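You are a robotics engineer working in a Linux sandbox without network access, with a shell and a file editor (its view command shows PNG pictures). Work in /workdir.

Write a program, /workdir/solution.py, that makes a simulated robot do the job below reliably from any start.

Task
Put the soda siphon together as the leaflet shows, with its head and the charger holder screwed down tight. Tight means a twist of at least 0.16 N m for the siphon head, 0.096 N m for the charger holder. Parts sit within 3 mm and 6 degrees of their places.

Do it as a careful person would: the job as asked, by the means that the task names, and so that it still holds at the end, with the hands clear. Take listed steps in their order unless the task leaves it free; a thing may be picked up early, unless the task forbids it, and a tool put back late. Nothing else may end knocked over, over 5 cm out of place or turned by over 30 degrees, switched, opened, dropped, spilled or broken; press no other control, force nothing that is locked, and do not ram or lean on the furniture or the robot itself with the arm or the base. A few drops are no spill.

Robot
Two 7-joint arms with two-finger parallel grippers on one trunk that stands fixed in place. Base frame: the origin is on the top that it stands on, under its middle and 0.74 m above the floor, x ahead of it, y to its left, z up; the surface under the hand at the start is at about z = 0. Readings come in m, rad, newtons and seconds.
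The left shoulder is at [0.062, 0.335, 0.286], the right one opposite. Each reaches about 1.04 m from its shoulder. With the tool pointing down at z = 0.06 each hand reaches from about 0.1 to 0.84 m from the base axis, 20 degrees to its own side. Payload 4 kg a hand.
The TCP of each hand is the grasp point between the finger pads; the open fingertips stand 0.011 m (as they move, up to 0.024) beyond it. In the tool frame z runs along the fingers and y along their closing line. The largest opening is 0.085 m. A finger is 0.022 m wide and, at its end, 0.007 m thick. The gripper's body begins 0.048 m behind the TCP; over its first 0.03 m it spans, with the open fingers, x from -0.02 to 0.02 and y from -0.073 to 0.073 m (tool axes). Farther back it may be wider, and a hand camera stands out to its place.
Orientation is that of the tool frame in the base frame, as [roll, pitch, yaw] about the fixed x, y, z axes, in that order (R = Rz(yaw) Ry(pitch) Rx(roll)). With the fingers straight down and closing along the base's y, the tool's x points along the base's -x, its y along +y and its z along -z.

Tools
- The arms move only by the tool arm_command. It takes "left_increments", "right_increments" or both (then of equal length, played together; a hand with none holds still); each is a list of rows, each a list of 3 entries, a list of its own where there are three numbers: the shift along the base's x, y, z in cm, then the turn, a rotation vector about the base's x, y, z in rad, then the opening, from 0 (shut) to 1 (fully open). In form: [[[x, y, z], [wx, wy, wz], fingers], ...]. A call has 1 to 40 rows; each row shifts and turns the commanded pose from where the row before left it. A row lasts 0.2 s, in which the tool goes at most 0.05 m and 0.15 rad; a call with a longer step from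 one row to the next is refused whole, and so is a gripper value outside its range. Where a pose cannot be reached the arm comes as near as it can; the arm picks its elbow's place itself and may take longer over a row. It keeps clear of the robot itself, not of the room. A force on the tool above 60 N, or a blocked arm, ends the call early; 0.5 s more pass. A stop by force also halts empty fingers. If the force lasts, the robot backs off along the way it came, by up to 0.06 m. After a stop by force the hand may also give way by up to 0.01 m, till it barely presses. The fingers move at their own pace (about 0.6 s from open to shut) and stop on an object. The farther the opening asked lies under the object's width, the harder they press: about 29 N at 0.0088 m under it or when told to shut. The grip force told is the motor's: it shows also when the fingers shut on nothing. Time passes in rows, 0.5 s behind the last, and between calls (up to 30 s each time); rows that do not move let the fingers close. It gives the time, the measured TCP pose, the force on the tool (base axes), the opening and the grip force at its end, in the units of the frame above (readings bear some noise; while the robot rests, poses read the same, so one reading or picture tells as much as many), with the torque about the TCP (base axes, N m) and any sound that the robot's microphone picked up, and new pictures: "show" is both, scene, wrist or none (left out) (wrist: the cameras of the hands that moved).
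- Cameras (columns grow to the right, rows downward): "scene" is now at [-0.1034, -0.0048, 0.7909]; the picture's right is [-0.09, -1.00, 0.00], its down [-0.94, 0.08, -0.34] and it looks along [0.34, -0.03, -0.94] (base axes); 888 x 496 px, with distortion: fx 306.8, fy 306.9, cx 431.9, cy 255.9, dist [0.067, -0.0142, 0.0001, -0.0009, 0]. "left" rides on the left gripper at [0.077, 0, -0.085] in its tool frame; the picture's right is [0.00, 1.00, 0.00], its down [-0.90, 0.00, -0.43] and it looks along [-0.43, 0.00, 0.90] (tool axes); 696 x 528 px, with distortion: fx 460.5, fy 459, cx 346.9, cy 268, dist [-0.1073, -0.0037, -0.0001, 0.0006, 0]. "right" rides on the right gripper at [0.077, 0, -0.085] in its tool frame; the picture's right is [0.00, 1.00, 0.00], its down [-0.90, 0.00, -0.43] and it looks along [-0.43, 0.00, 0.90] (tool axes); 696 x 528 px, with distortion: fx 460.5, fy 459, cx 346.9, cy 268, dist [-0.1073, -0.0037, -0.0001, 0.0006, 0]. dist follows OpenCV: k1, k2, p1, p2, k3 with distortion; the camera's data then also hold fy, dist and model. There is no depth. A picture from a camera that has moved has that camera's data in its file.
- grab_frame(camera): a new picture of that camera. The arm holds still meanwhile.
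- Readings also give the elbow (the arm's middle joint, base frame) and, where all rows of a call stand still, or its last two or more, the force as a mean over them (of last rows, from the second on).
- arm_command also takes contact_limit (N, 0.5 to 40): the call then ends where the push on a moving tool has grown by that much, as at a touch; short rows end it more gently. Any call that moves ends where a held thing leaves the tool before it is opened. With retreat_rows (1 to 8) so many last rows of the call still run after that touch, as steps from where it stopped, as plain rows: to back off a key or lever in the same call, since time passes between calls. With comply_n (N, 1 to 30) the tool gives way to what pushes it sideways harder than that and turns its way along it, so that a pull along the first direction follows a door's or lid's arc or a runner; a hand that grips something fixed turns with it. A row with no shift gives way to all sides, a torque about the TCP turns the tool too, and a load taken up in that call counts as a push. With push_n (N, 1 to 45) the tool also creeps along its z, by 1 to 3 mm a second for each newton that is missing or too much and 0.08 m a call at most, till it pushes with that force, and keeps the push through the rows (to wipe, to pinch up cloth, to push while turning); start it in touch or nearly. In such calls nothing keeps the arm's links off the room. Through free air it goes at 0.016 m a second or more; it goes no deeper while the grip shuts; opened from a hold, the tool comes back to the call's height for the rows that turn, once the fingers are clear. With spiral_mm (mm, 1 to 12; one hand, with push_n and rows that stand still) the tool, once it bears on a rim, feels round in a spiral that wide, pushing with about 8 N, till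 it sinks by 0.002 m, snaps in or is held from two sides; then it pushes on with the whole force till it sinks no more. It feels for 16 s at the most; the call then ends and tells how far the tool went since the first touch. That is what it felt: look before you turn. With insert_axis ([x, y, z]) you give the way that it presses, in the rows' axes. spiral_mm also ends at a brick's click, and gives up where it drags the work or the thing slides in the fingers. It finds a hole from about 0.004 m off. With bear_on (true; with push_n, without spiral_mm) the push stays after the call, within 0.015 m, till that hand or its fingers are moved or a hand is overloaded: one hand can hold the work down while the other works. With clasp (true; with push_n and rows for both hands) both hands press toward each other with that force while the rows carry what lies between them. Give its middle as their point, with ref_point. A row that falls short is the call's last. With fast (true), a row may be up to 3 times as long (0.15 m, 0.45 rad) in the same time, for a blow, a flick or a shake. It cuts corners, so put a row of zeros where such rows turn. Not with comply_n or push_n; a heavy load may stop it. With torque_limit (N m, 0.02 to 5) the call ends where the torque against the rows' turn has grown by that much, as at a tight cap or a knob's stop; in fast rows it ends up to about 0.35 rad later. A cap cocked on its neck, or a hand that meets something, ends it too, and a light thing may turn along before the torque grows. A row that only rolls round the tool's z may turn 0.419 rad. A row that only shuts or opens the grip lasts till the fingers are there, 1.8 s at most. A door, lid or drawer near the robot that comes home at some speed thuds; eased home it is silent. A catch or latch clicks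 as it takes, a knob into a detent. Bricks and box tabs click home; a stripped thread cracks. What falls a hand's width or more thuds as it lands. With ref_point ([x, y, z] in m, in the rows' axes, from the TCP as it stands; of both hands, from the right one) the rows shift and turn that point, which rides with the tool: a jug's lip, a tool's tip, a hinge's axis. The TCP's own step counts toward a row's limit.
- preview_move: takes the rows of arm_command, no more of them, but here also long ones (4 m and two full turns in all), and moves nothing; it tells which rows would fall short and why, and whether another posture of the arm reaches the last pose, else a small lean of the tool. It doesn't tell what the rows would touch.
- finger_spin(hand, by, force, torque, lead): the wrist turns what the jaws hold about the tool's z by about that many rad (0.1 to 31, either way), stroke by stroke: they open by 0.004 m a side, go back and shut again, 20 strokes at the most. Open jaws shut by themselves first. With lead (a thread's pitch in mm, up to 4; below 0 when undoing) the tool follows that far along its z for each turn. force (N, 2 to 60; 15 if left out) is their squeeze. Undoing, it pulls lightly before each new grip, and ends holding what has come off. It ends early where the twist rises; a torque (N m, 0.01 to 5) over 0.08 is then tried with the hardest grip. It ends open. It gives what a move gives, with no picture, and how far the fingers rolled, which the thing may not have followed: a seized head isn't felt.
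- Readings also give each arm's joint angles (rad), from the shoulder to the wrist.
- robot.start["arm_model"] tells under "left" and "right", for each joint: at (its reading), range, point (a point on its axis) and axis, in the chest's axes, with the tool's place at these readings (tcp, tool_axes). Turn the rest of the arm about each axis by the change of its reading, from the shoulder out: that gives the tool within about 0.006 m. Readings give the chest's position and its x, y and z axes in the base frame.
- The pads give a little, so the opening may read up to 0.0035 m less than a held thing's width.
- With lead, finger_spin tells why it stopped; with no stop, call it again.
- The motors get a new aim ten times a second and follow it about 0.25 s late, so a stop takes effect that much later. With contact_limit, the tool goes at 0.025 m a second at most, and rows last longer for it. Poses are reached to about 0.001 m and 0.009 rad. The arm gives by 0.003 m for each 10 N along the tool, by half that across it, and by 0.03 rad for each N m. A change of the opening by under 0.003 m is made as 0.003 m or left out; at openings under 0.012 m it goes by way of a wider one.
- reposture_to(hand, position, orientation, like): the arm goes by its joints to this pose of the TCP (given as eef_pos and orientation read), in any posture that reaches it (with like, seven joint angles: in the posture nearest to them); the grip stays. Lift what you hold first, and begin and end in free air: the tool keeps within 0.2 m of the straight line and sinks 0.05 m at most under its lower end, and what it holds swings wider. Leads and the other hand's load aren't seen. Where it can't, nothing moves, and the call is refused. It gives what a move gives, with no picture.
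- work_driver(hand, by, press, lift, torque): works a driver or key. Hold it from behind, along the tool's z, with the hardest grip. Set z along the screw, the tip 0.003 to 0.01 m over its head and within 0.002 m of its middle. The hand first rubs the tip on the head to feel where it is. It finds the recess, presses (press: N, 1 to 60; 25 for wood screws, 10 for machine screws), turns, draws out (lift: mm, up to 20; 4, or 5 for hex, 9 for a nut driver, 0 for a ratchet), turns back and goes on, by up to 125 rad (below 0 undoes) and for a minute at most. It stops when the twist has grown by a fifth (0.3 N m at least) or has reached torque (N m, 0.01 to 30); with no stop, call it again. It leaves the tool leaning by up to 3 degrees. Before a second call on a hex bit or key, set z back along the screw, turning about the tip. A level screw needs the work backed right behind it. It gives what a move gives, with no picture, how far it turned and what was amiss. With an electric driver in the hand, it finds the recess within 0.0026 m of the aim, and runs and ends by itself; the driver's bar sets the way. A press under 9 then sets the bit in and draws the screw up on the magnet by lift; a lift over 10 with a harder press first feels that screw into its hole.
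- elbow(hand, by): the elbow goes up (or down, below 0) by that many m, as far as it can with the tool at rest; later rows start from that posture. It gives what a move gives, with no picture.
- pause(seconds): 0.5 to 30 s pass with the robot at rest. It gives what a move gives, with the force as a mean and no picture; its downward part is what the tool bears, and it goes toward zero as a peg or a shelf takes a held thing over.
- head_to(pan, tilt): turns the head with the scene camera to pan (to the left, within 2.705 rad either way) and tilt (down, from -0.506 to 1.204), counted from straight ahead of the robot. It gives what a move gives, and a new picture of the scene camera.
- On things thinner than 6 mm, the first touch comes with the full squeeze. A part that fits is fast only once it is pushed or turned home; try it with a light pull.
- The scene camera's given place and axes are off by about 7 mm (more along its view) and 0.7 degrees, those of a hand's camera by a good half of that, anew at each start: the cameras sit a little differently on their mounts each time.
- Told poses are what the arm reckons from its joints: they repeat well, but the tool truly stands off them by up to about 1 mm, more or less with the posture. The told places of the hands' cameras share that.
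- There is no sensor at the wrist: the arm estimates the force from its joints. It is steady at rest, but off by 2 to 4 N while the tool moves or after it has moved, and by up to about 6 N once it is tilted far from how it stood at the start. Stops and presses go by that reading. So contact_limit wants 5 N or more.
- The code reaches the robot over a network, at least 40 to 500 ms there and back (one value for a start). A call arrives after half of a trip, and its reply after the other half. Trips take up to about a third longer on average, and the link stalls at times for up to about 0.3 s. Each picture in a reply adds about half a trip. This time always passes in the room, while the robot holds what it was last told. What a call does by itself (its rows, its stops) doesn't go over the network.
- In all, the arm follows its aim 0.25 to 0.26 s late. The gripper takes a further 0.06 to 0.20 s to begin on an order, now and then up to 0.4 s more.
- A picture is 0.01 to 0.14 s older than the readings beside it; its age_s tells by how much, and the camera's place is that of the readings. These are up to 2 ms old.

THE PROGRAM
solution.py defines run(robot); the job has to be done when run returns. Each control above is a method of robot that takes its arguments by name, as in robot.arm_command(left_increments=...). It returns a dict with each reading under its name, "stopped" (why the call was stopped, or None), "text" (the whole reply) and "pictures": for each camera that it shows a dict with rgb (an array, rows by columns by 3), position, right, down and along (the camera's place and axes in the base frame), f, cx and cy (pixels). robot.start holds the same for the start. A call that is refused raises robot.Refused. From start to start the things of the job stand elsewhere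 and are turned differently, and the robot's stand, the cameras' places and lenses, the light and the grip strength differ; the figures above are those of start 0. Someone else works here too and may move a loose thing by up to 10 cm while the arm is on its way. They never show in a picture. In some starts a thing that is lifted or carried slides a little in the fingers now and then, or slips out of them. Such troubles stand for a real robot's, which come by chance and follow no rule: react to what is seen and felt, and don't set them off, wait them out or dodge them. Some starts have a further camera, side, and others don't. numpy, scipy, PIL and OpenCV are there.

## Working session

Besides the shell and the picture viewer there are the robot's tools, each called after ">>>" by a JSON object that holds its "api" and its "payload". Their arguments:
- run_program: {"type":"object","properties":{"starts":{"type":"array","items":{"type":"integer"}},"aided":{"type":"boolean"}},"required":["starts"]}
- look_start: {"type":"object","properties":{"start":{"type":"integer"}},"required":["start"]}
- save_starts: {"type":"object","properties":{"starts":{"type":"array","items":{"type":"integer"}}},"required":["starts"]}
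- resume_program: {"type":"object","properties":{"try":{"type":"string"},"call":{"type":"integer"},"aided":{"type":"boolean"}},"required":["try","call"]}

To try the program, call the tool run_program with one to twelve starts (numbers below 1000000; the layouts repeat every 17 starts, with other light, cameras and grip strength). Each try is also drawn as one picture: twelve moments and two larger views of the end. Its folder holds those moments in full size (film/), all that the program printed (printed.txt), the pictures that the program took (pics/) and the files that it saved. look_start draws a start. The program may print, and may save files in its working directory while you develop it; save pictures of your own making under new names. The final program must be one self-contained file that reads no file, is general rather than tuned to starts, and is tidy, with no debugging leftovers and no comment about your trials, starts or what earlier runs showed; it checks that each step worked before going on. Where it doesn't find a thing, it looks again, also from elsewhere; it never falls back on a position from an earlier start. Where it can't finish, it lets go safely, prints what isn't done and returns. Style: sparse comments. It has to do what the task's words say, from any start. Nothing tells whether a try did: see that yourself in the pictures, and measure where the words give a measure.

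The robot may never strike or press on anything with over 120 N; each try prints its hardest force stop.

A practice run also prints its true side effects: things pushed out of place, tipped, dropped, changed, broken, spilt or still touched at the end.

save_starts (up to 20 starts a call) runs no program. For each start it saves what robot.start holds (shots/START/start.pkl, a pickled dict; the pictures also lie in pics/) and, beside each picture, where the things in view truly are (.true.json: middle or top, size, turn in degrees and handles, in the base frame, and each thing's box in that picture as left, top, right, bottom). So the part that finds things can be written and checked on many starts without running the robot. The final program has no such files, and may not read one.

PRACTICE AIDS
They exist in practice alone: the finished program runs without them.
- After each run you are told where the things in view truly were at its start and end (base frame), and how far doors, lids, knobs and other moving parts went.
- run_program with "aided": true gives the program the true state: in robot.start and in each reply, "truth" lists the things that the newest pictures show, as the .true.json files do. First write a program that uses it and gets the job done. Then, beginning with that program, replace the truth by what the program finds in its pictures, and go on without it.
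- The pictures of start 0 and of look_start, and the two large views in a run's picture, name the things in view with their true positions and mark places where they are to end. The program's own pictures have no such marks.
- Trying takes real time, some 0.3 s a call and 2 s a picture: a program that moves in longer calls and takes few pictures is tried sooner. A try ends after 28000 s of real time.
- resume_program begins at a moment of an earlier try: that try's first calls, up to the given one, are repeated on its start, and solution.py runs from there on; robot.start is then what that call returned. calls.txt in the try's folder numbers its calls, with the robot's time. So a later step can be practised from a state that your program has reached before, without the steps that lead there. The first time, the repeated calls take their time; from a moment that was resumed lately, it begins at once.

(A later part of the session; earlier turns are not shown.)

```bash
cd /workdir && cat src/60_find.py src/70_grasp.py
```

```text
# ---------------------------------------------------------------- finding things

# Hue from and to, saturation from and to, brightness from and to.
COLOURS = {
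    'red': (-25, 12, 0.32, 2, 0.1, 2), 'orange': (10, 29, 0.34, 2, 0.15, 2), 'brass': (30, 80, 0.33, 2, 0.12, 2),
    'blue': (200, 245, 0.28, 2, 0.15, 2), 'green': (72, 195, 0.06, 0.4, 0.1, 2), 'white': (-99, 399, -1, 0.15, 0.5, 2),
    'steel': (-99, 399, -1, 0.22, 0.15, 2), 'dark': (-99, 399, -1, 0.25, -1, 0.55),
}
BOARD_TINT = np.array([0.86, 1.0, 0.88])
SEARCH_ORDER = (BOTTLE, HEAD, TUBE, SEAL, CHARGER, COLLAR, SLEEVE, HOLDER)


def colour_map(shot, colour):
    if colour not in shot.cache:
        hsv = cv2.cvtColor(shot.rgb * shot.gains / 255, cv2.COLOR_RGB2HSV)
        hsv[..., 0] = (hsv[..., 0] + 60) % 360 - 60
        low, high = np.reshape(COLOURS[colour], (3, 2)).T
        if colour in ('orange', 'blue'):
            pale = np.maximum(hsv[..., 2:] - 0.8, 0)
            low, high = low - pale * [40, 0.3, 0], high + pale * [40, 0, 0]
        inside = np.clip(np.minimum(hsv - low, high - hsv) / [8, 0.1, 0.2] + 0.5, 0, 1).prod(axis=2)
        glare = shot.rgb[..., 1] > 238
        if colour in ('white', 'steel', 'dark'):
            inside *= 1 - 0.8 * colour_map(shot, 'green') * ~glare
        if colour == 'brass':
            inside = np.maximum(inside, 0.5 * glare)
        shot.cache[colour] = inside.astype(np.float32)
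    return shot.cache[colour]


def colour_match(shot, kind, pose, others=Shape()):
    points, normals, colours = kind.skin
    points = pose.map(points)
    seen = (unit(shot.eye.p - points) * (normals @ pose.R.T)).sum(axis=1) > 0.3
    seen[seen] = shot.shows(points[seen], others + kind.shape.at(pose))
    shares = [sample(colour_map(shot, colour), shot.project(points[seen & (colours == colour)])).mean()
              for colour in set(colours) if (seen & (colours == colour)).sum() > max(5, 0.08 * seen.sum())]
    return float(np.mean(shares)) if shares else 0.0


def standing_out(shot):
    """How much each pixel differs from the surface around it."""
    if 'out' not in shot.cache:
        small = cv2.resize(shot.rgb, None, fx=0.25, fy=0.25, interpolation=cv2.INTER_AREA).astype(np.uint8)
        ground = cv2.resize(cv2.medianBlur(small, 31), tuple(shot.size)).astype(np.float32)
        shot.cache['out'] = np.tanh(np.abs(np.log((shot.rgb + 20) / (ground + 20))).max(axis=2) / 0.3)
    return shot.cache['out']


def find_board(shot):
    """The work board's pose from a picture that shows most of it."""
    green = cv2.morphologyEx((colour_map(shot, 'green') > 0.4).astype(np.uint8), cv2.MORPH_OPEN, np.ones((3, 3), np.uint8))
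    grid = lattice(EAST, NORTH, 0.9, 0.004) + BOARD_TOP * UP
    side = round(np.sqrt(len(grid)))
    vote = (sample(green.astype(np.float32), shot.project(grid).reshape(side, side, 2)) - 0.35) * shot.shows(grid).reshape(side, side)
    score = cv2.blur(vote, tuple(np.round(2 * BOARD.half[[1, 0]] / 0.004).astype(int)))
    return Pose(grid[score.argmax()] * [1, 1, 0], np.eye(3)) if score.max() > 0.15 else None


class Bench:
    """What is known of the work place: the loose parts, those on the bottle (in its frame), and where lost ones were."""

    def __init__(self, board, frame):
        self.board, self.frame = board, frame
        self.loose, self.mounted, self.lost = {}, {}, {}

    def pose(self, kind):
        return self.loose[BOTTLE] @ self.mounted[kind] if kind in self.mounted else self.loose[kind]

    def remove(self, kind):
        pose = self.pose(kind)
        (self.mounted if kind in self.mounted else self.loose).pop(kind)
        return pose

    def shape(self, kind):
        return sum((part.shape.at(pose) for part, pose in self.mounted.items() if kind is BOTTLE), kind.shape)

    def floor(self):
        return Shape(TABLE, (BOARD, self.board))

    def fixtures(self):
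        return self.frame + (SURROUNDS + STANDS).at(self.board)

    def things(self, *without):
        kinds = [*self.loose, *(self.mounted if BOTTLE in self.loose and BOTTLE not in without else ())]
        return sum((kind.shape.at(self.pose(kind)) for kind in kinds if kind not in without), Shape())

    def clutter(self, *without):
        return self.fixtures() + self.things(*without)

    def obstacles(self, *without):
        """The clutter, and all the space in which a lost bottle may be standing."""
        if BOTTLE not in self.lost:
            return self.clutter(*without)
        height = max([BOTTLE.height] + [pose.p[2] + kind.height for kind, pose in self.mounted.items()])
        foot = self.lost[BOTTLE] * [1000, 1000, 0]
        return self.clutter(*without) + Shape(rod(foot, foot + 1000 * (height + BOARD_TOP) * UP, 130))

    def room(self):
        return self.floor() + self.obstacles()

    def off_board(self, points):
        return box_distance(np.abs(self.board.unmap(points)[..., :2]) - BOARD.half[:2])

    def level(self, points):
        return BOARD_TOP * (self.off_board(points) < 0)

    def on_edge(self, kind, pose):
        off = self.off_board(pose.map(kind.hull))
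        return off.min() < 0.003 and off.max() > -0.003

    def fit_board(self, shots, reaches):
        x, y = BOARD.half[:2]
        corners = np.array([(x, y, BOARD_TOP), (-x, y, BOARD_TOP), (-x, -y, BOARD_TOP), (x, -y, BOARD_TOP)])
        rim = Shape(Wire(np.stack([corners, np.roll(corners, 1, axis=0)], axis=1)))
        found = fit(rim, self.board, np.zeros(3), shots, lambda p: np.r_[p.p[2], p.axis[:2]] / 1e-5, self.frame, reaches, 0.001)
        if found.support > 0.15:
            self.board = found.pose

    def white_balance(self, shots):
        points = self.board.map(lattice(0.14 * EAST, 0.38 * NORTH, 1, 0.05) + BOARD_TOP * UP)
        seen = [(shot, points[shot.shows(points, self.frame)]) for shot in shots]
        rgb = np.vstack([BOARD_TINT] + [sample(shot.rgb, shot.project(part)) for shot, part in seen if len(part)])
        return np.clip(BOARD_TINT / np.median(rgb / np.maximum(rgb[:, 1:2], 1), axis=0), 0.8, 1.25).astype(np.float32)

    def settled(self, kind, pose):
        """The pose that a part sinks to where it lies across the board's edge."""
        for _ in range(3):
            middle, points = pose.map(kind.body.middle), pose.map(kind.hull)
            arm = points - middle
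            best = linprog([1, 0, 0], np.c_[-np.ones(len(arm)), -arm[:, 1], arm[:, 0]], points[:, 2] - self.level(points),
                           bounds=[(None, None), (-0.15, 0.15), (-0.15, 0.15)]).x
            pose = nudged(pose, middle, np.r_[0, 0, best, 0])
        return pose

    def resting(self, kind, pose):
        """A prior for the fit: the part touches the table or the board and is inclined as it is now."""
        floor, rise, edge = self.floor(), pose.axis[2], self.on_edge(kind, pose)
        if pose.map(kind.hull)[:, 2].min() > 0.03:
            return near(pose, kind.body.middle, 0.003, 0.1)

        def prior(p):
            points = p.map(kind.hull)
            touch = floor.distance(points[points[:, 2] < 0.03 + points[:, 2].min()], 1.0).min() / 0.0008
            if abs(rise) < 0.7:
                return np.r_[touch, (p.axis[2] - rise) / (0.25 if edge else 0.05)]
            return np.r_[touch, p.axis[:2] / (0.25 if edge else 0.03 if kind is TUBE else 0.006)]
        return prior

    def refit(self, kind, pose, shots, reaches=(6, 4, 3, 2, 1.2, 1.2)):
        others = self.clutter(kind)
        found = fit(self.shape(kind), pose, kind.body.middle, shots, self.resting(kind, pose), others, reaches, 0.0006)
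        found.colour = max(colour_match(shot, kind, found.pose, others) for shot in shots)
        sunk, back = -self.floor().distance(found.pose.map(kind.hull)).min(), unit(shots[0].eye.p - found.pose.p)
        found.pose = found.pose.shifted(np.clip(sunk, 0, 0.004) * back / max(back[2], 0.5))
        return found

    def resolve(self, kind, pose, shots):
        """Fits a loose part from a rough pose, trying the ways of lying that look alike."""
        middle, starts = pose.map(kind.body.middle), [pose]
        if kind in (HOLDER, SLEEVE, CHARGER) and abs(pose.axis[2]) < 0.7:
            starts.append(pose.turned(turn(np.pi * UP), middle))
        if kind is HEAD:
            starts += [pose.turned(turn(roll * pose.axis), middle) for roll in (-0.35, 0.35, np.pi - 0.7, np.pi, np.pi + 0.7)]
        if self.on_edge(kind, pose):
            starts += [self.settled(kind, start) for start in starts[:2]]
        if kind.ring:
            starts += [Pose(middle - kind.body.middle, np.eye(3)).turned(turn(0.3 * heading(a)), middle) for a in np.arange(4) * np.pi / 2]
        return max((self.refit(kind, start, shots) for start in starts), key=lambda found: found.merit)

    def track(self, kind, shot, earlier=()):
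        """Follows a loose part from its last known pose. Returns how far it has moved, or None if it isn't there."""
        pose = self.loose[kind]
        middle = pose.map(kind.body.middle)
        slides = lattice(EAST, NORTH, 0.008, max(2 * shot.pixel_size(middle), 0.0005))
        slid = slide_search([shot], self.shape(kind), pose, kind.body.middle, slides, self.clutter(kind))[1]
        found = max((self.resolve(kind, start, [shot]) for start in (pose, slid)), key=lambda found: found.merit)
        if not self.credible(kind, found, 0.3):
            return None
        moved = np.linalg.norm(found.pose.map(kind.body.middle) - middle)
        if earlier and moved < 0.005:
            both = self.refit(kind, found.pose, [shot, *earlier], (3, 2, 1.2, 1.2))
            found = both if both.support > found.support - 0.08 else found
        self.loose[kind] = found.pose
        return moved

    def locate(self, shots, cover=Shape()):
        """Fits the bottle with all that is on it to close pictures, and shifts the second to agree with the first."""
        before, shape, others, top = self.loose[BOTTLE], self.shape(BOTTLE), self.clutter(BOTTLE) + cover, BOTTLE.height * UP
        expected = before.map(top) * [1, 1, 0] + top + self.level(before.p) * UP

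        def standing(pose):
            return np.r_[(pose.map(top) - expected) / [0.004, 0.004, 0.0005], pose.axis[:2] / 0.004]
        slid = slide_search(shots[:1], shape, before, top, lattice(EAST, NORTH, 0.007, 0.0005), others, blur=1.2)[1]
        found = max((fit(shape, start, top, shots[:1], standing, others) for start in (before, slid)), key=lambda found: found.support)
        if len(shots) > 1:
            start = found.pose if found.support > 0.3 else before
            register(shots[1], shape.at(start), start.map(top), others)
            found = fit(shape, start, top, shots, standing, others, (3, 2, 1.2, 1.2), np.array([1e-6, 0.002]))
            shots[1].centre = shots[1].centre + (found.slip[1] if found.seen else 0)
        if found.support > 0.3:
            self.loose[BOTTLE] = found.pose
        return found.support > 0.3

    def inspect(self, kind, shots, starts=None, play=0.001, tilt=0.02, cover=Shape()):
        """Fits a part that is on the bottle, from the likeliest of some poses in the bottle's frame."""
        others, top = self.clutter(kind) + cover, kind.height * UP
        starts = [self.loose[BOTTLE] @ start for start in starts or [self.mounted[kind]]]
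        if len(starts) > 5:
            starts.sort(key=lambda start: -slide_search(shots, kind.shape, start, top, np.zeros((1, 3)), others, 4, 2.5)[0])
        fits = [fit(kind.shape, start, top, shots, near(start, top, [play, play, 0.003], [tilt, tilt, 0.2]), others, play=1e-5)
                for start in starts[:5]]
        return max(fits, key=lambda found: found.support)

    def presence(self, kind, found, shots):
        """How sure it is that a part on the bottle is there: its edges and colour show, and the edges behind it don't."""
        part, behind, showing = kind.shape.at(found.pose), self.things(kind), [np.zeros(1)]
        for shot in shots:
            points, uv, normals, _ = shot.outline(behind, found.pose.map(kind.height * UP), pixels=3)
            hidden = part.hides(shot.eye.p, points)
            if hidden.any():
                offset, strength = shot.edges(uv[hidden], normals[hidden], 1.5)
                showing.append(strength * np.exp(-0.35 * offset ** 2))
        colour = max(colour_match(shot, kind, found.pose, behind) for shot in shots)
        return found.support + 0.3 * colour - np.concatenate(showing).mean()

    def seeds(self, shot, kind):
        """Pixels where the part's colour stands out over the open table."""
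        width, height = shot.size
        uv = np.dstack(np.meshgrid(np.arange(4, width, 8), np.arange(4, height, 8))).astype(float)
        points = shot.on_level(uv.reshape(-1, 2), 0.1 if kind in (BOTTLE, TUBE) else 0.02)
        free = (points[:, 0] > -0.15) & (np.abs(points[:, 1]) < 0.85) & shot.shows(points, self.clutter(kind), border=0)
        mask = cv2.resize(free.reshape(uv.shape[:2]).astype(np.float32), (width, height))
        pixels = np.clip(0.6 * kind.radius * shot.focal[0] / shot.eye.p[2], 2, 30)
        heat = cv2.GaussianBlur(colour_map(shot, kind.colour) * standing_out(shot) * mask, (0, 0), pixels)
        found = []
        while len(found) < 5 and heat.max() > 0.05:
            found.append(np.unravel_index(heat.argmax(), heat.shape)[::-1])
            cv2.circle(heat, tuple(map(int, found[-1])), int(3.5 * pixels), 0, -1)
        return np.array(found, float)

    def guesses(self, shot, kind, seed):
        """Resting poses near a seed, each slid over the table to where its outline fits best."""
        others = self.clutter(kind)
        marked = kind.skin[0][kind.skin[2] == kind.colour].mean(axis=0)
        leaning = [turn(0.17 * heading(a)) for a in np.arange(4) * np.pi / 2 if kind is BOTTLE]
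        for R in kind.rests + leaning:
            pose = Pose([0, 0, -(kind.hull @ R.T)[:, 2].min()], R)
            spot = shot.on_level(seed, pose.map(marked)[2] + BOARD_TOP / 2)[0]
            pose = pose.shifted((spot - pose.map(marked)) * [1, 1, 0])
            middle = pose.map(kind.body.middle)
            slides = lattice(EAST, NORTH, 0.016 + 0.45 * kind.body.bound, max(2.5 * shot.pixel_size(middle), 0.001))
            slides[:, 2] = self.level(middle + slides) - self.level(middle)
            yield slide_search([shot], self.shape(kind), pose.shifted(self.level(middle) * UP), kind.body.middle, slides, others)

    def candidates(self, kind, shot):
        for seed in self.seeds(shot, kind):
            ranked = sorted(self.guesses(shot, kind, seed), key=lambda guess: -guess[0])
            tried = [self.refit(kind, pose, [shot]) for score, pose in ranked[:4] if score > 0.1]
            best = max(tried, key=lambda found: found.merit, default=None)
            if best and best.support > 0.3 and best.colour > (0.1 if best.support > 0.55 else 0.3):
                yield best.pose

    def credible(self, kind, found, seen):
        room = self.frame + SURROUNDS.at(self.board) + self.things(kind) + (Shape() if kind in (TUBE, CHARGER) else STANDS.at(self.board))
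        clear = room.distance(found.pose.map(kind.hull)).min() > -0.005
        alike = found.support > 0.48 and found.colour > (0.15 if found.support > 0.64 else 0.4)
        return clear and alike and found.seen > seen * (0.7 if kind is TUBE else 1)

    def spot(self, kinds, shots, seen=0.7):
        """Searches pictures for parts, and notes those that all the pictures bear out."""
        for kind in sorted(kinds, key=SEARCH_ORDER.index):
            best, tried = None, []
            for pose in (pose for shot in shots for pose in self.candidates(kind, shot)):
                if any(np.linalg.norm(pose.p - place) < 0.002 for place in tried):
                    continue
                tried.append(pose.p)
                found = self.resolve(kind, pose, shots)
                if self.credible(kind, found, seen) and (best is None or found.merit > best.merit):
                    best = found
                    if best.merit > 0.88:
                        break
            if best:
                self.loose[kind] = best.pose
                self.lost.pop(kind, None)


# ---------------------------------------------------------------- grasps

PAD_HALF = 0.011


class Grasp:
    """The tool's pose on a part: leaning from its axis toward one side, with the fingertips `beyond` past that axis."""

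    def __init__(self, kind, side, lean, beyond, spare, band=None):
        self.kind, self.side, self.lean, self.spare = kind, side, lean, spare
        low, high = kind.band if band is None else band
        self.width = kind.width_at((low + high) / 2)
        out = heading(side) * np.sign(lean or 1)
        along, across = -np.cos(lean) * UP - np.sin(lean) * heading(side), np.cos(lean) * heading(side) - np.sin(lean) * UP
        inset = 0.0015 + PAD_HALF * abs(np.sin(lean))
        tip = (low + inset if abs(lean) < 1.6 else high - inset) * UP - beyond * out
        self.tool = Pose(tip - fingertip(self.width) * along, frame_about(along, across))
        line = self.tool.unmap(np.linspace(low, high, 25)[:, None] * UP)
        self.contact = (high - low) * np.mean((np.abs(line[:, 0]) < PAD_HALF - 0.001) & (line[:, 2] < fingertip(self.width) - 0.001))

    @property
    def opening(self):
        return min(SPAN, self.width + self.spare)

    @property
    def placeable(self):
        return -0.5 < self.lean < 1.1

    def way(self, pose):
        """The tool's poses on the way in: overhead, near, and on the part."""
        on = pose @ self.tool
        near = on.along(-0.05)
        return [near.shifted(0.07 * UP), near, on]


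def grasps(kind, pose, leans=(0, 12, 25, 35, 45, 60, 75, 90, 110, 135, 155, 180)):
    """Grasps that come from above, with the fingers closing about level."""
    upward = np.arctan2(*pose.R[2, 1::-1]) if abs(pose.axis[2]) < 0.99 else 0.0
    for side in upward + np.radians(np.arange(0, 360, 15)):
        for lean in np.radians(sorted({*leans, *(-a for a in leans if a < 180)})):
            along = pose.R @ (np.cos(lean) * UP + np.sin(lean) * heading(side))
            if along[2] > 0.5 and abs(pose.R[2] @ heading(side + np.pi / 2)) < 0.55:
                for beyond in {0.0, *(round(b * abs(np.sin(lean)), 4) for b in (0.005, 0.011))}:
                    yield from (Grasp(kind, side, lean, beyond, spare) for spare in (0.02, 0.009))


def body_grasps(leans, heights):
    return [Grasp(BOTTLE, side, lean, 0.008, 0.025, (z - 0.0125, z + 0.0125))
            for side in np.radians(np.arange(0, 360, 15)) for lean in np.radians(leans) for z in heights]


def clearance(shape, tools, balls):
    points = np.array([tool.map(balls[:, :3]) for tool in tools])
    return shape.distance(points, 0.08) - balls[:, 3]


def ranked_grasps(bench, kind, options, pose, true=None):
    """Those of the grasps that the hand has room for, with their costs, the best first."""
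    options = [grasp for grasp in options if grasp.contact > 0.0035]
    floor, clutter, own = bench.floor(), bench.obstacles(kind), bench.shape(kind).at(true or pose)
    ranked = {}
    for spare in {grasp.spare for grasp in options}:
        group = [grasp for grasp in options if grasp.spare == spare]
        ways = [grasp.way(pose) for grasp in group]
        shut, wide = hand_balls(group[0].width + 0.003), hand_balls(group[0].opening)
        slack = np.where(wide[:, 3] > 0, 0.004, 0.0)
        passing = [[way[2].toward(way[1], share) for way in ways] for share in (0, 0.3, 0.6, 1)]
        passing += [[way[1].toward(way[0], share) for way in ways] for share in (0.5, 1)]
        ground = np.minimum(clearance(floor, passing[0], shut) - slack, clearance(floor, passing[0], wide) - slack).min(axis=1)
        around = np.min([(clearance(clutter, tools, wide) - slack).min(axis=1) for tools in passing], axis=0)
        itself = np.min([clearance(own, passing[0], shut).min(axis=1)] + [clearance(own, tools, wide).min(axis=1) for tools in passing], axis=0)
        for grasp, way, under, beside, on in zip(group, ways, ground, around, itself):
            if under > 0.0005 and beside > 0.002 and on > 0.0005:
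                cost = (1.2 * abs(grasp.lean) + 5 * (not grasp.placeable) + 1.2 * abs(way[2].R[2, 1]) + 60 * max(0.014 - beside, 0)
                        + 0.3 * (spare < 0.015) + max(1 - grasp.contact / min(0.018, 0.7 * np.ptp(kind.band)), 0)
                        + 3 * max(0.72 + way[2].axis[2], 0))
                if cost < ranked.get((grasp.side, grasp.lean), (np.inf,))[0]:
                    ranked[grasp.side, grasp.lean] = cost, grasp
    return sorted(ranked.values(), key=lambda entry: entry[0])
```

```bash
cd /workdir && cat src/80_work.py
```

```text
# ---------------------------------------------------------------- looking and handling

Held = namedtuple('Held', 'kind grasp pose')


class Worker:
    """Looks at parts, picks them up and puts them down."""

    def __init__(self, robot):
        self.body = Body(robot)
        self.bench = None
        self.mount = {hand: MOUNT for hand in HANDS}
        self.gains = {}
        self.held = {}
        self.stood = {}
        self.failed = []

    def picture(self, camera):
        return self.body.robot.grab_frame(camera=camera)['pictures'][camera]

    def shot(self, camera):
        body, picture = self.body, self.picture(camera)
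        eye, screen, tool = told_eye(picture), Shape(), None
        if camera in HANDS:
            tool = eye @ MOUNT.inv()
            eye = tool @ self.mount[camera]
        for hand in HANDS:
            screen += body.screen(hand) + finger_screen(body.opening(hand)).at(tool if hand == camera else body.pose(hand))
        shot = Shot(picture, eye, screen, tool)
        shot.gains = self.gains.get(camera, shot.gains)
        return shot

    def park(self, hand):
        """Parks an arm; if its way is barred, the other one goes first."""
        body, room = self.body, self.bench.room()
        try:
            body.travel(hand, body.parked(hand), room)
        except Blocked:
            for arm in (OTHER[hand], hand):
                body.travel(arm, body.parked(arm), room)

    def move(self, hand, goal, **options):
        stopped = self.body.line(hand, goal, **options)
        if stopped:
            raise Setback(f'the {hand} hand stopped: {stopped}')

    def penalty(self, hand, tool):
        return sum(1.5 for other, pose in self.failed
                   if hand == other and np.linalg.norm(rotvec(tool.R @ pose.R.T)) < 0.5 and np.linalg.norm(tool.p - pose.p) < 0.06)

    def go(self, plan, alone=True):
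        """Travels to where a plan begins. A pose that can't be reached is avoided from then on."""
        try:
            if alone:
                self.park(OTHER[plan.hand])
            self.body.travel(plan.hand, plan.posture, self.bench.room())
        except Setback:
            self.failed.append((plan.hand, plan.way[0]))
            raise

    def free_hands(self):
        return [hand for hand in HANDS if hand not in self.held]

    def viewpoints(self, point, distance, slants, hands, room, blind, dislike=lambda back: 0):
        """Plans that bring a hand's camera to look at a point."""
        plans = []
        for slant in slants:
            for bearing in np.arange(12) * np.pi / 6 if slant else [0]:
                back = np.cos(slant) * UP + np.sin(slant) * heading(bearing)
                if blind.hides(point + distance * back, (point + 0.15 * distance * back)[None])[0]:
                    continue
                eyes = [Pose(point + distance * back, frame_about(-back, heading(bearing + roll)) @ turn([-0.1, 0, 0]))
                        for roll in np.arange(8) * np.pi / 4]
                tools = [eye @ MOUNT.inv() for eye in eyes]
                for tool, gap in zip(tools, clearance(room, tools, hand_balls(SPAN)).min(axis=1)):
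                    cost = 2 * abs(slant - slants[0]) + 1.5 * (1 + tool.axis[2]) + dislike(back)
                    plans += [Plan(cost + self.penalty(hand, tool), hand, [tool]) for hand in hands if gap > 0.03]
        return plans

    def view(self, point, hands, slants=(0, 0.3, 0.6), distance=0.4):
        """Brings one of the hands to look at a point, and returns that hand."""
        room = self.bench.room()
        plan = self.body.choose(self.viewpoints(point, distance, slants, hands, room, self.bench.fixtures()), room)
        if plan is None:
            raise Setback('no place to look from')
        self.go(plan)
        self.open_wide(plan.hand)
        return plan.hand

    def open_wide(self, hand):
        if self.body.asked[hand] < SPAN:
            self.body.grip(hand, SPAN)

    def calibrate(self, hand):
        pictures, openings = [], []
        for opening in (0.0, 0.04, SPAN):
            openings.append(self.body.grip(hand, opening))
            pictures.append(self.picture(hand))
        mount, support = calibrate(pictures, openings)
        if support > 0.55:
            self.mount[hand] = mount
        return support > 0.55

    def survey(self):
        """Finds the board, calibrates the hands' cameras over it, and looks the table over."""
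        for pan in (None, 0.0, 0.4, -0.4):
            if pan is not None:
                self.body.call('head_to', pan=pan, tilt=1.2)
            shot = self.shot('scene')
            board = find_board(shot)
            if board:
                break
        else:
            raise Setback('the work board is not in sight')
        self.bench = bench = Bench(board, self.body.frame)
        bench.fit_board([shot], (8, 5, 3, 2))
        shots = {hand: [] for hand in HANDS}
        for hand, side in (('left', 1), ('right', -1)):
            for x, y in ((0.0, 0.1), (-0.02, 0.33), (-0.18, 0.3), (-0.18, 0.08)):
                self.view(bench.board.map([x, side * y, 0]), [hand])
                if self.mount[hand] is not MOUNT or self.calibrate(hand):
                    shots[hand].append(self.shot(hand))
            if not shots[hand]:
                raise Setback(f'the {hand} camera does not show the fingers')
        bench.fit_board(shots['left'] + shots['right'], (20, 12, 8, 5, 3, 2, 1.2))
        for hand in HANDS:
            self.gains[hand] = bench.white_balance(shots[hand])
            for shot in shots[hand]:
                shot.gains = self.gains[hand]
        bench.spot(KINDS, shots['left'] + shots['right'])

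    def missing(self):
        known = (*self.bench.loose, *self.bench.mounted, *(held.kind for held in self.held.values()))
        return [kind for kind in KINDS if kind not in known]

    def find(self, kind):
        """Looks for a missing part from more and more places, beginning where it was last."""
        bench, last = self.bench, self.bench.lost.get(kind)
        places = [bench.board.map([x, y, 0]) for y in np.arange(-0.5, 0.51, 0.2) for x in (0.15, -0.05, -0.25)]
        if last is not None:
            places = [last * [1, 1, 0]] + sorted(places, key=lambda place: np.linalg.norm(place - last))
        for slants, seen in (((0, 0.3, 0.6), 0.7), ((0.6, 0.3), 0.45)):
            for place in places:
                if kind not in self.missing():
                    return
                with suppress(Setback):
                    bench.spot(self.missing(), [self.shot(self.view(place, self.free_hands(), slants))], seen=seen)
        if kind in self.missing():
            raise Lost(f'the {kind.name} is not to be found')

    def forget(self, kind, shot):
        self.bench.lost[kind] = self.bench.remove(kind).p
        self.bench.spot([kind], [shot])
        raise Setback(f'the {kind.name} is not where it was')

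    def look_at(self, kind, hand, earlier):
        """A new look at a part on the table or on the bottle."""
        bench, shot = self.bench, self.shot(hand)
        if kind in bench.mounted or kind is BOTTLE and bench.mounted:
            if not bench.locate([shot]):
                self.forget(BOTTLE, shot)
        elif bench.track(kind, shot, earlier) is None:
            self.forget(kind, shot)
        earlier.append(shot)

    def grasp_plans(self, kind, options, hands):
        pose = self.bench.pose(kind)
        return [Plan(cost + self.penalty(hand, grasp.way(pose)[0]), hand, grasp.way(pose), grasp)
                for cost, grasp in ranked_grasps(self.bench, kind, options, pose) for hand in hands]

    def reach(self, kind, plan, alone=True):
        """Brings an open hand to a part, looking at it on the way."""
        bench, hand, grasp, shots = self.bench, plan.hand, plan.grasp, []
        pose = plan.way[-1] @ grasp.tool.inv()
        self.go(plan, alone)
        try:
            for near_by in (False, True):
                self.look_at(kind, hand, shots)
                now = bench.pose(kind)
                if np.linalg.norm(now.map(kind.body.middle) - pose.map(kind.body.middle)) > 0.012 or angle_between(now.axis, pose.axis) > 0.35:
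                    raise Setback(f'the {kind.name} has moved')
                if not ranked_grasps(bench, kind, [grasp], now.spun_like(pose), now):
                    raise Setback(f'no room at the {kind.name}')
                _, outside, on = grasp.way(now.spun_like(pose))
                self.move(hand, on.along(-0.025) if near_by else outside, opening=grasp.opening, step=0.025)
            self.move(hand, on, step=0.004, contact_limit=8)
        except Setback:
            self.failed.append((hand, plan.way[0]))
            self.back_out(plan)
            raise

    def back_out(self, plan):
        body, hand = self.body, plan.hand
        if body.asked[hand] < plan.grasp.opening:
            body.grip(hand, plan.grasp.opening)
        depth = (body.aim[hand].p - plan.way[1].p) @ plan.way[1].axis
        if depth > 0.005:
            body.line(hand, body.aim[hand].along(-depth), step=0.015)

    def squeeze(self, plan):
        grasp = plan.grasp
        width = self.body.grip(plan.hand, grasp.width - (0.005 if grasp.kind is SEAL else 0.009))
        if not self.gripping(plan.hand) or abs(width - grasp.width + 0.0015) > 0.004:
            self.failed.append((plan.hand, plan.way[0]))
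            self.back_out(plan)
            raise Setback(f'the fingers missed the {grasp.kind.name}')

    def gripping(self, hand):
        return self.body.reading[hand + '_finger_force'] > 1 and self.body.opening(hand) > self.body.asked[hand] + 0.0005

    def pick(self, kind):
        """Takes a part and lifts it just clear. Returns the hand."""
        bench, body = self.bench, self.body
        pose = bench.pose(kind)
        options = body_grasps((45, 60, 75, 90), (0.07, 0.105)) if kind is BOTTLE else []
        if kind is not BOTTLE or set(bench.mounted) <= {COLLAR}:
            options += grasps(kind, pose)
        plan = body.choose(self.grasp_plans(kind, options, self.free_hands()), bench.room())
        if plan is None:
            if kind in bench.loose:
                bench.lost[kind] = bench.remove(kind).p
            raise Setback(f'the {kind.name} is out of reach')
        self.reach(kind, plan)
        hand, on = plan.hand, body.aim[plan.hand]
        self.squeeze(plan)
        pose = bench.remove(kind)
        if kind not in (BOTTLE, HEAD):
            pose = Pose(pose.p, frame_about(pose.axis, np.cross(on.R[:, 1], pose.axis)))
        if STANDS.at(bench.board).distance(pose.map(kind.hull)).min() < -0.003:
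            self.stood[kind] = pose
        self.hold(hand, Held(kind, plan.grasp, on.inv() @ pose))
        lift, around = 0.015 * UP, STANDS.at(bench.board) + bench.things()
        if pose.axis[2] > 0.9 and around.distance(pose.map(kind.hull)).min() < 0.001:
            free = (rise for rise in np.arange(0.02, 0.2, 0.01) if around.distance(pose.along(rise).map(kind.hull)).min() > 0.008)
            lift = next(free, 0.02) * pose.axis
        self.move(hand, on.shifted(lift), step=0.012)
        self.check_hold(hand, self.holding_shot(hand))
        return hand

    def hold(self, hand, held):
        self.held[hand] = held
        self.body.load[hand] = held.pose.map(held.kind.hull[::max(1, len(held.kind.hull) // 80)])

    def let_go(self, hand):
        """Opens the fingers and draws the hand back. Returns where the part was."""
        body, held = self.body, self.held.pop(hand)
        pose = body.pose(hand) @ held.pose
        body.load[hand] = np.empty((0, 3))
        body.grip(hand, held.grasp.width + min(held.grasp.spare, 0.014))
        body.line(hand, body.aim[hand].along(-0.05), step=0.015)
        return pose

    def check_hold(self, hand, *shots):
        """Measures how the part sits in the fingers, from that hand's picture and any from the side."""
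        (kind, grasp, before), tool = self.held[hand], shots[0].tool
        shots, others = [shot.within(tool) for shot in shots], self.bench.things().at(tool.inv())
        shape, middle, grip = self.bench.shape(kind), kind.body.middle, before.unmap(np.zeros(3))[2] * UP
        if kind is SEAL:
            shape = Shape(Squashed(kind.body, min(1, (self.body.opening(hand) + 0.001) / grasp.width)))

        def prior(pose):
            return np.r_[(pose.map(grip) - before.map(grip) * [1, 0, 1]) / [0.002, 0.0003, 0.002], pose.axis[1] / 0.02,
                         rotvec(pose.R @ before.R.T) / 0.1]
        start = before.shifted(-before.map(grip)[1] * NORTH)
        best = fit(shape, start, middle, shots, prior, others, play=1e-5)
        if best.support < 0.66:
            slides, step = lattice(EAST, UP, 0.015, 0.0007), min(0.04, 0.002 / kind.height)
            tries = [slide_search(shots, shape, start.turned(turn(a * NORTH), np.zeros(3)), middle, slides, others)
                     for a in np.arange(-0.8, 0.81, step)]
            for _, pose in sorted(tries, key=lambda entry: -entry[0])[:4]:
                found = fit(shape, pose, middle, shots, prior, others, play=1e-5)
                best = found if found.support * min(1, found.seen / max(best.seen, 0.1)) > best.support + 0.05 else best
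        if best.support > 0.35:
            self.hold(hand, Held(kind, grasp, best.pose))

    def holding_shot(self, hand):
        shot = self.shot(hand)
        if not self.gripping(hand):
            raise Setback(f'the {self.held[hand].kind.name} has left the fingers')
        return shot

    def resting_places(self, hand, dislike):
        """Plans that carry a held part in straight lines, as low as can be, to a free place on the board."""
        bench, (kind, grasp, held), start = self.bench, self.held[hand], self.body.aim[hand]
        spots = bench.board.map(lattice(0.11 * EAST, 0.33 * NORTH, 1, 0.14) + BOARD_TOP * UP)
        crowding = np.maximum(0.13 - bench.obstacles().distance(spots + 0.02 * UP) + kind.body.bound / 2, 0)
        now = (start @ held).R
        stances = [(0.0, np.eye(3))] if kind is not TUBE else []
        if kind is HEAD:
            stances += [(1.0, R) for R in kind.lying]
        elif kind is not BOTTLE and not kind.ring:
            stances += [(1.0, kind.lying[0] @ turn(roll * UP)) for roll in (np.pi / 2, -np.pi / 2)]
        plans, floor = [], Shape((BOARD, ORIGIN))
        for extra, R in stances:
            for yaw in np.arange(12) * np.pi / 6:
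                part = Pose([0, 0, -(kind.hull @ R.T)[:, 2].min()], turn(yaw * UP) @ R)
                part = part.shifted(-part.map(kind.body.middle) * [1, 1, 0])
                tool, spin = part @ held.inv(), np.linalg.norm(rotvec(part.R @ now.T))
                if tool.axis[2] < 0.1 and clearance(floor, [tool.shifted(BOARD_TOP * UP)], hand_balls(grasp.width)).min() > 0.0003:
                    costs = 25 * crowding + dislike(spots + 0.2 * part.axis) + 2 * np.linalg.norm(spots + tool.p - start.p, axis=1)
                    for i in np.argsort(costs)[:25]:
                        for lift in (0.015, 0.06, 0.12, 0.2):
                            end = tool.shifted(spots[i])
                            way = [start.shifted((lift - 0.015) * UP), end.shifted(lift * UP), end]
                            plans.append(Plan(costs[i] + extra + 0.4 * spin + 10 * lift, hand, way))
        return sorted(plans, key=lambda plan: plan.cost)

    def carry(self, hand, plans):
        """Takes the held part to over one of the places, in straight lines if it can. Returns the tool's pose there."""
        bench, body = self.bench, self.body
        room, obstacles, balls, free = bench.room(), bench.obstacles(), body.balls(hand), []
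        for plan in plans:
            high, over, end = plan.way
            across = [high.toward(over, share) for share in np.linspace(0, 1, 13)]
            gaps = clearance(obstacles, [*across, end], balls).min(axis=1)
            if gaps[-2:].min() > 0.012 and over.p[2] > end.p[2] + 0.1:
                free.append(plan._replace(way=[over, end, end.along(-0.05)]))
            if (gaps[2:] > 0.012).all() and gaps[1] > min(gaps[0], 0.012) - 0.001 and clearance(bench.floor(), across[1:], balls).min() > 0.003:
                if body.follow(hand, [*across, end, end.along(-0.05)], room, start=body.joints(hand))[0] is not None:
                    self.move(hand, high, step=0.015)
                    self.move(hand, over, step=0.015)
                    return end
        plan = body.choose(free, room) if self.held[hand].kind is not BOTTLE else None
        if plan is None:
            raise Setback(f'no place to put the {self.held[hand].kind.name} down')
        self.swing_load(plan)
        return plan.way[1]

    def swing_load(self, plan):
        aim = self.body.aim[plan.hand]
        if (aim @ self.held[plan.hand].pose).p[2] < 0.08:
            self.move(plan.hand, aim.along(-0.04).shifted(0.06 * UP), step=0.02)
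        self.go(plan)

    def carry_to_stand(self, hand):
        """Takes the held part to over the stand that it came from. Returns the tool's pose for it in there."""
        kind, _, held = self.held[hand]
        ends = [self.stood[kind] @ Pose(np.zeros(3), turn(spin * UP)) @ held.inv() for spin in np.arange(8) * np.pi / 4]
        plan = self.body.choose([Plan(0, hand, [end.shifted(0.085 * UP), end]) for end in ends], self.bench.room())
        if plan is None:
            raise Setback(f'no way to the stand of the {kind.name}')
        self.swing_load(plan)
        return plan.way[1]

    def put_down(self, hand, dislike=lambda wrists: 12 * np.abs(wrists[:, 0] - 0.37)):
        """Puts the held part where it is handy: `dislike` rates where the wrist would be that takes it again."""
        body, (kind, _, held) = self.body, self.held[hand]
        to_stand = kind in self.stood and -held.axis[2] > 0.85
        part = (self.carry_to_stand(hand) if to_stand else self.carry(hand, self.resting_places(hand, dislike))) @ held
        self.check_hold(hand, self.holding_shot(hand))
        end = part @ self.held[hand].pose.inv()
        self.move(hand, end.shifted((body.aim[hand].p - end.p) * UP))
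        self.move(hand, end.shifted(0.008 * UP), step=0.005, contact_limit=8)
        body.line(hand, end.shifted(-0.001 * UP), step=0.0015, contact_limit=6)
        self.let_go(hand)
        self.bench.loose[kind] = part
        body.line(hand, body.aim[hand].shifted(0.06 * UP))
        self.look_at(kind, hand, [])
```

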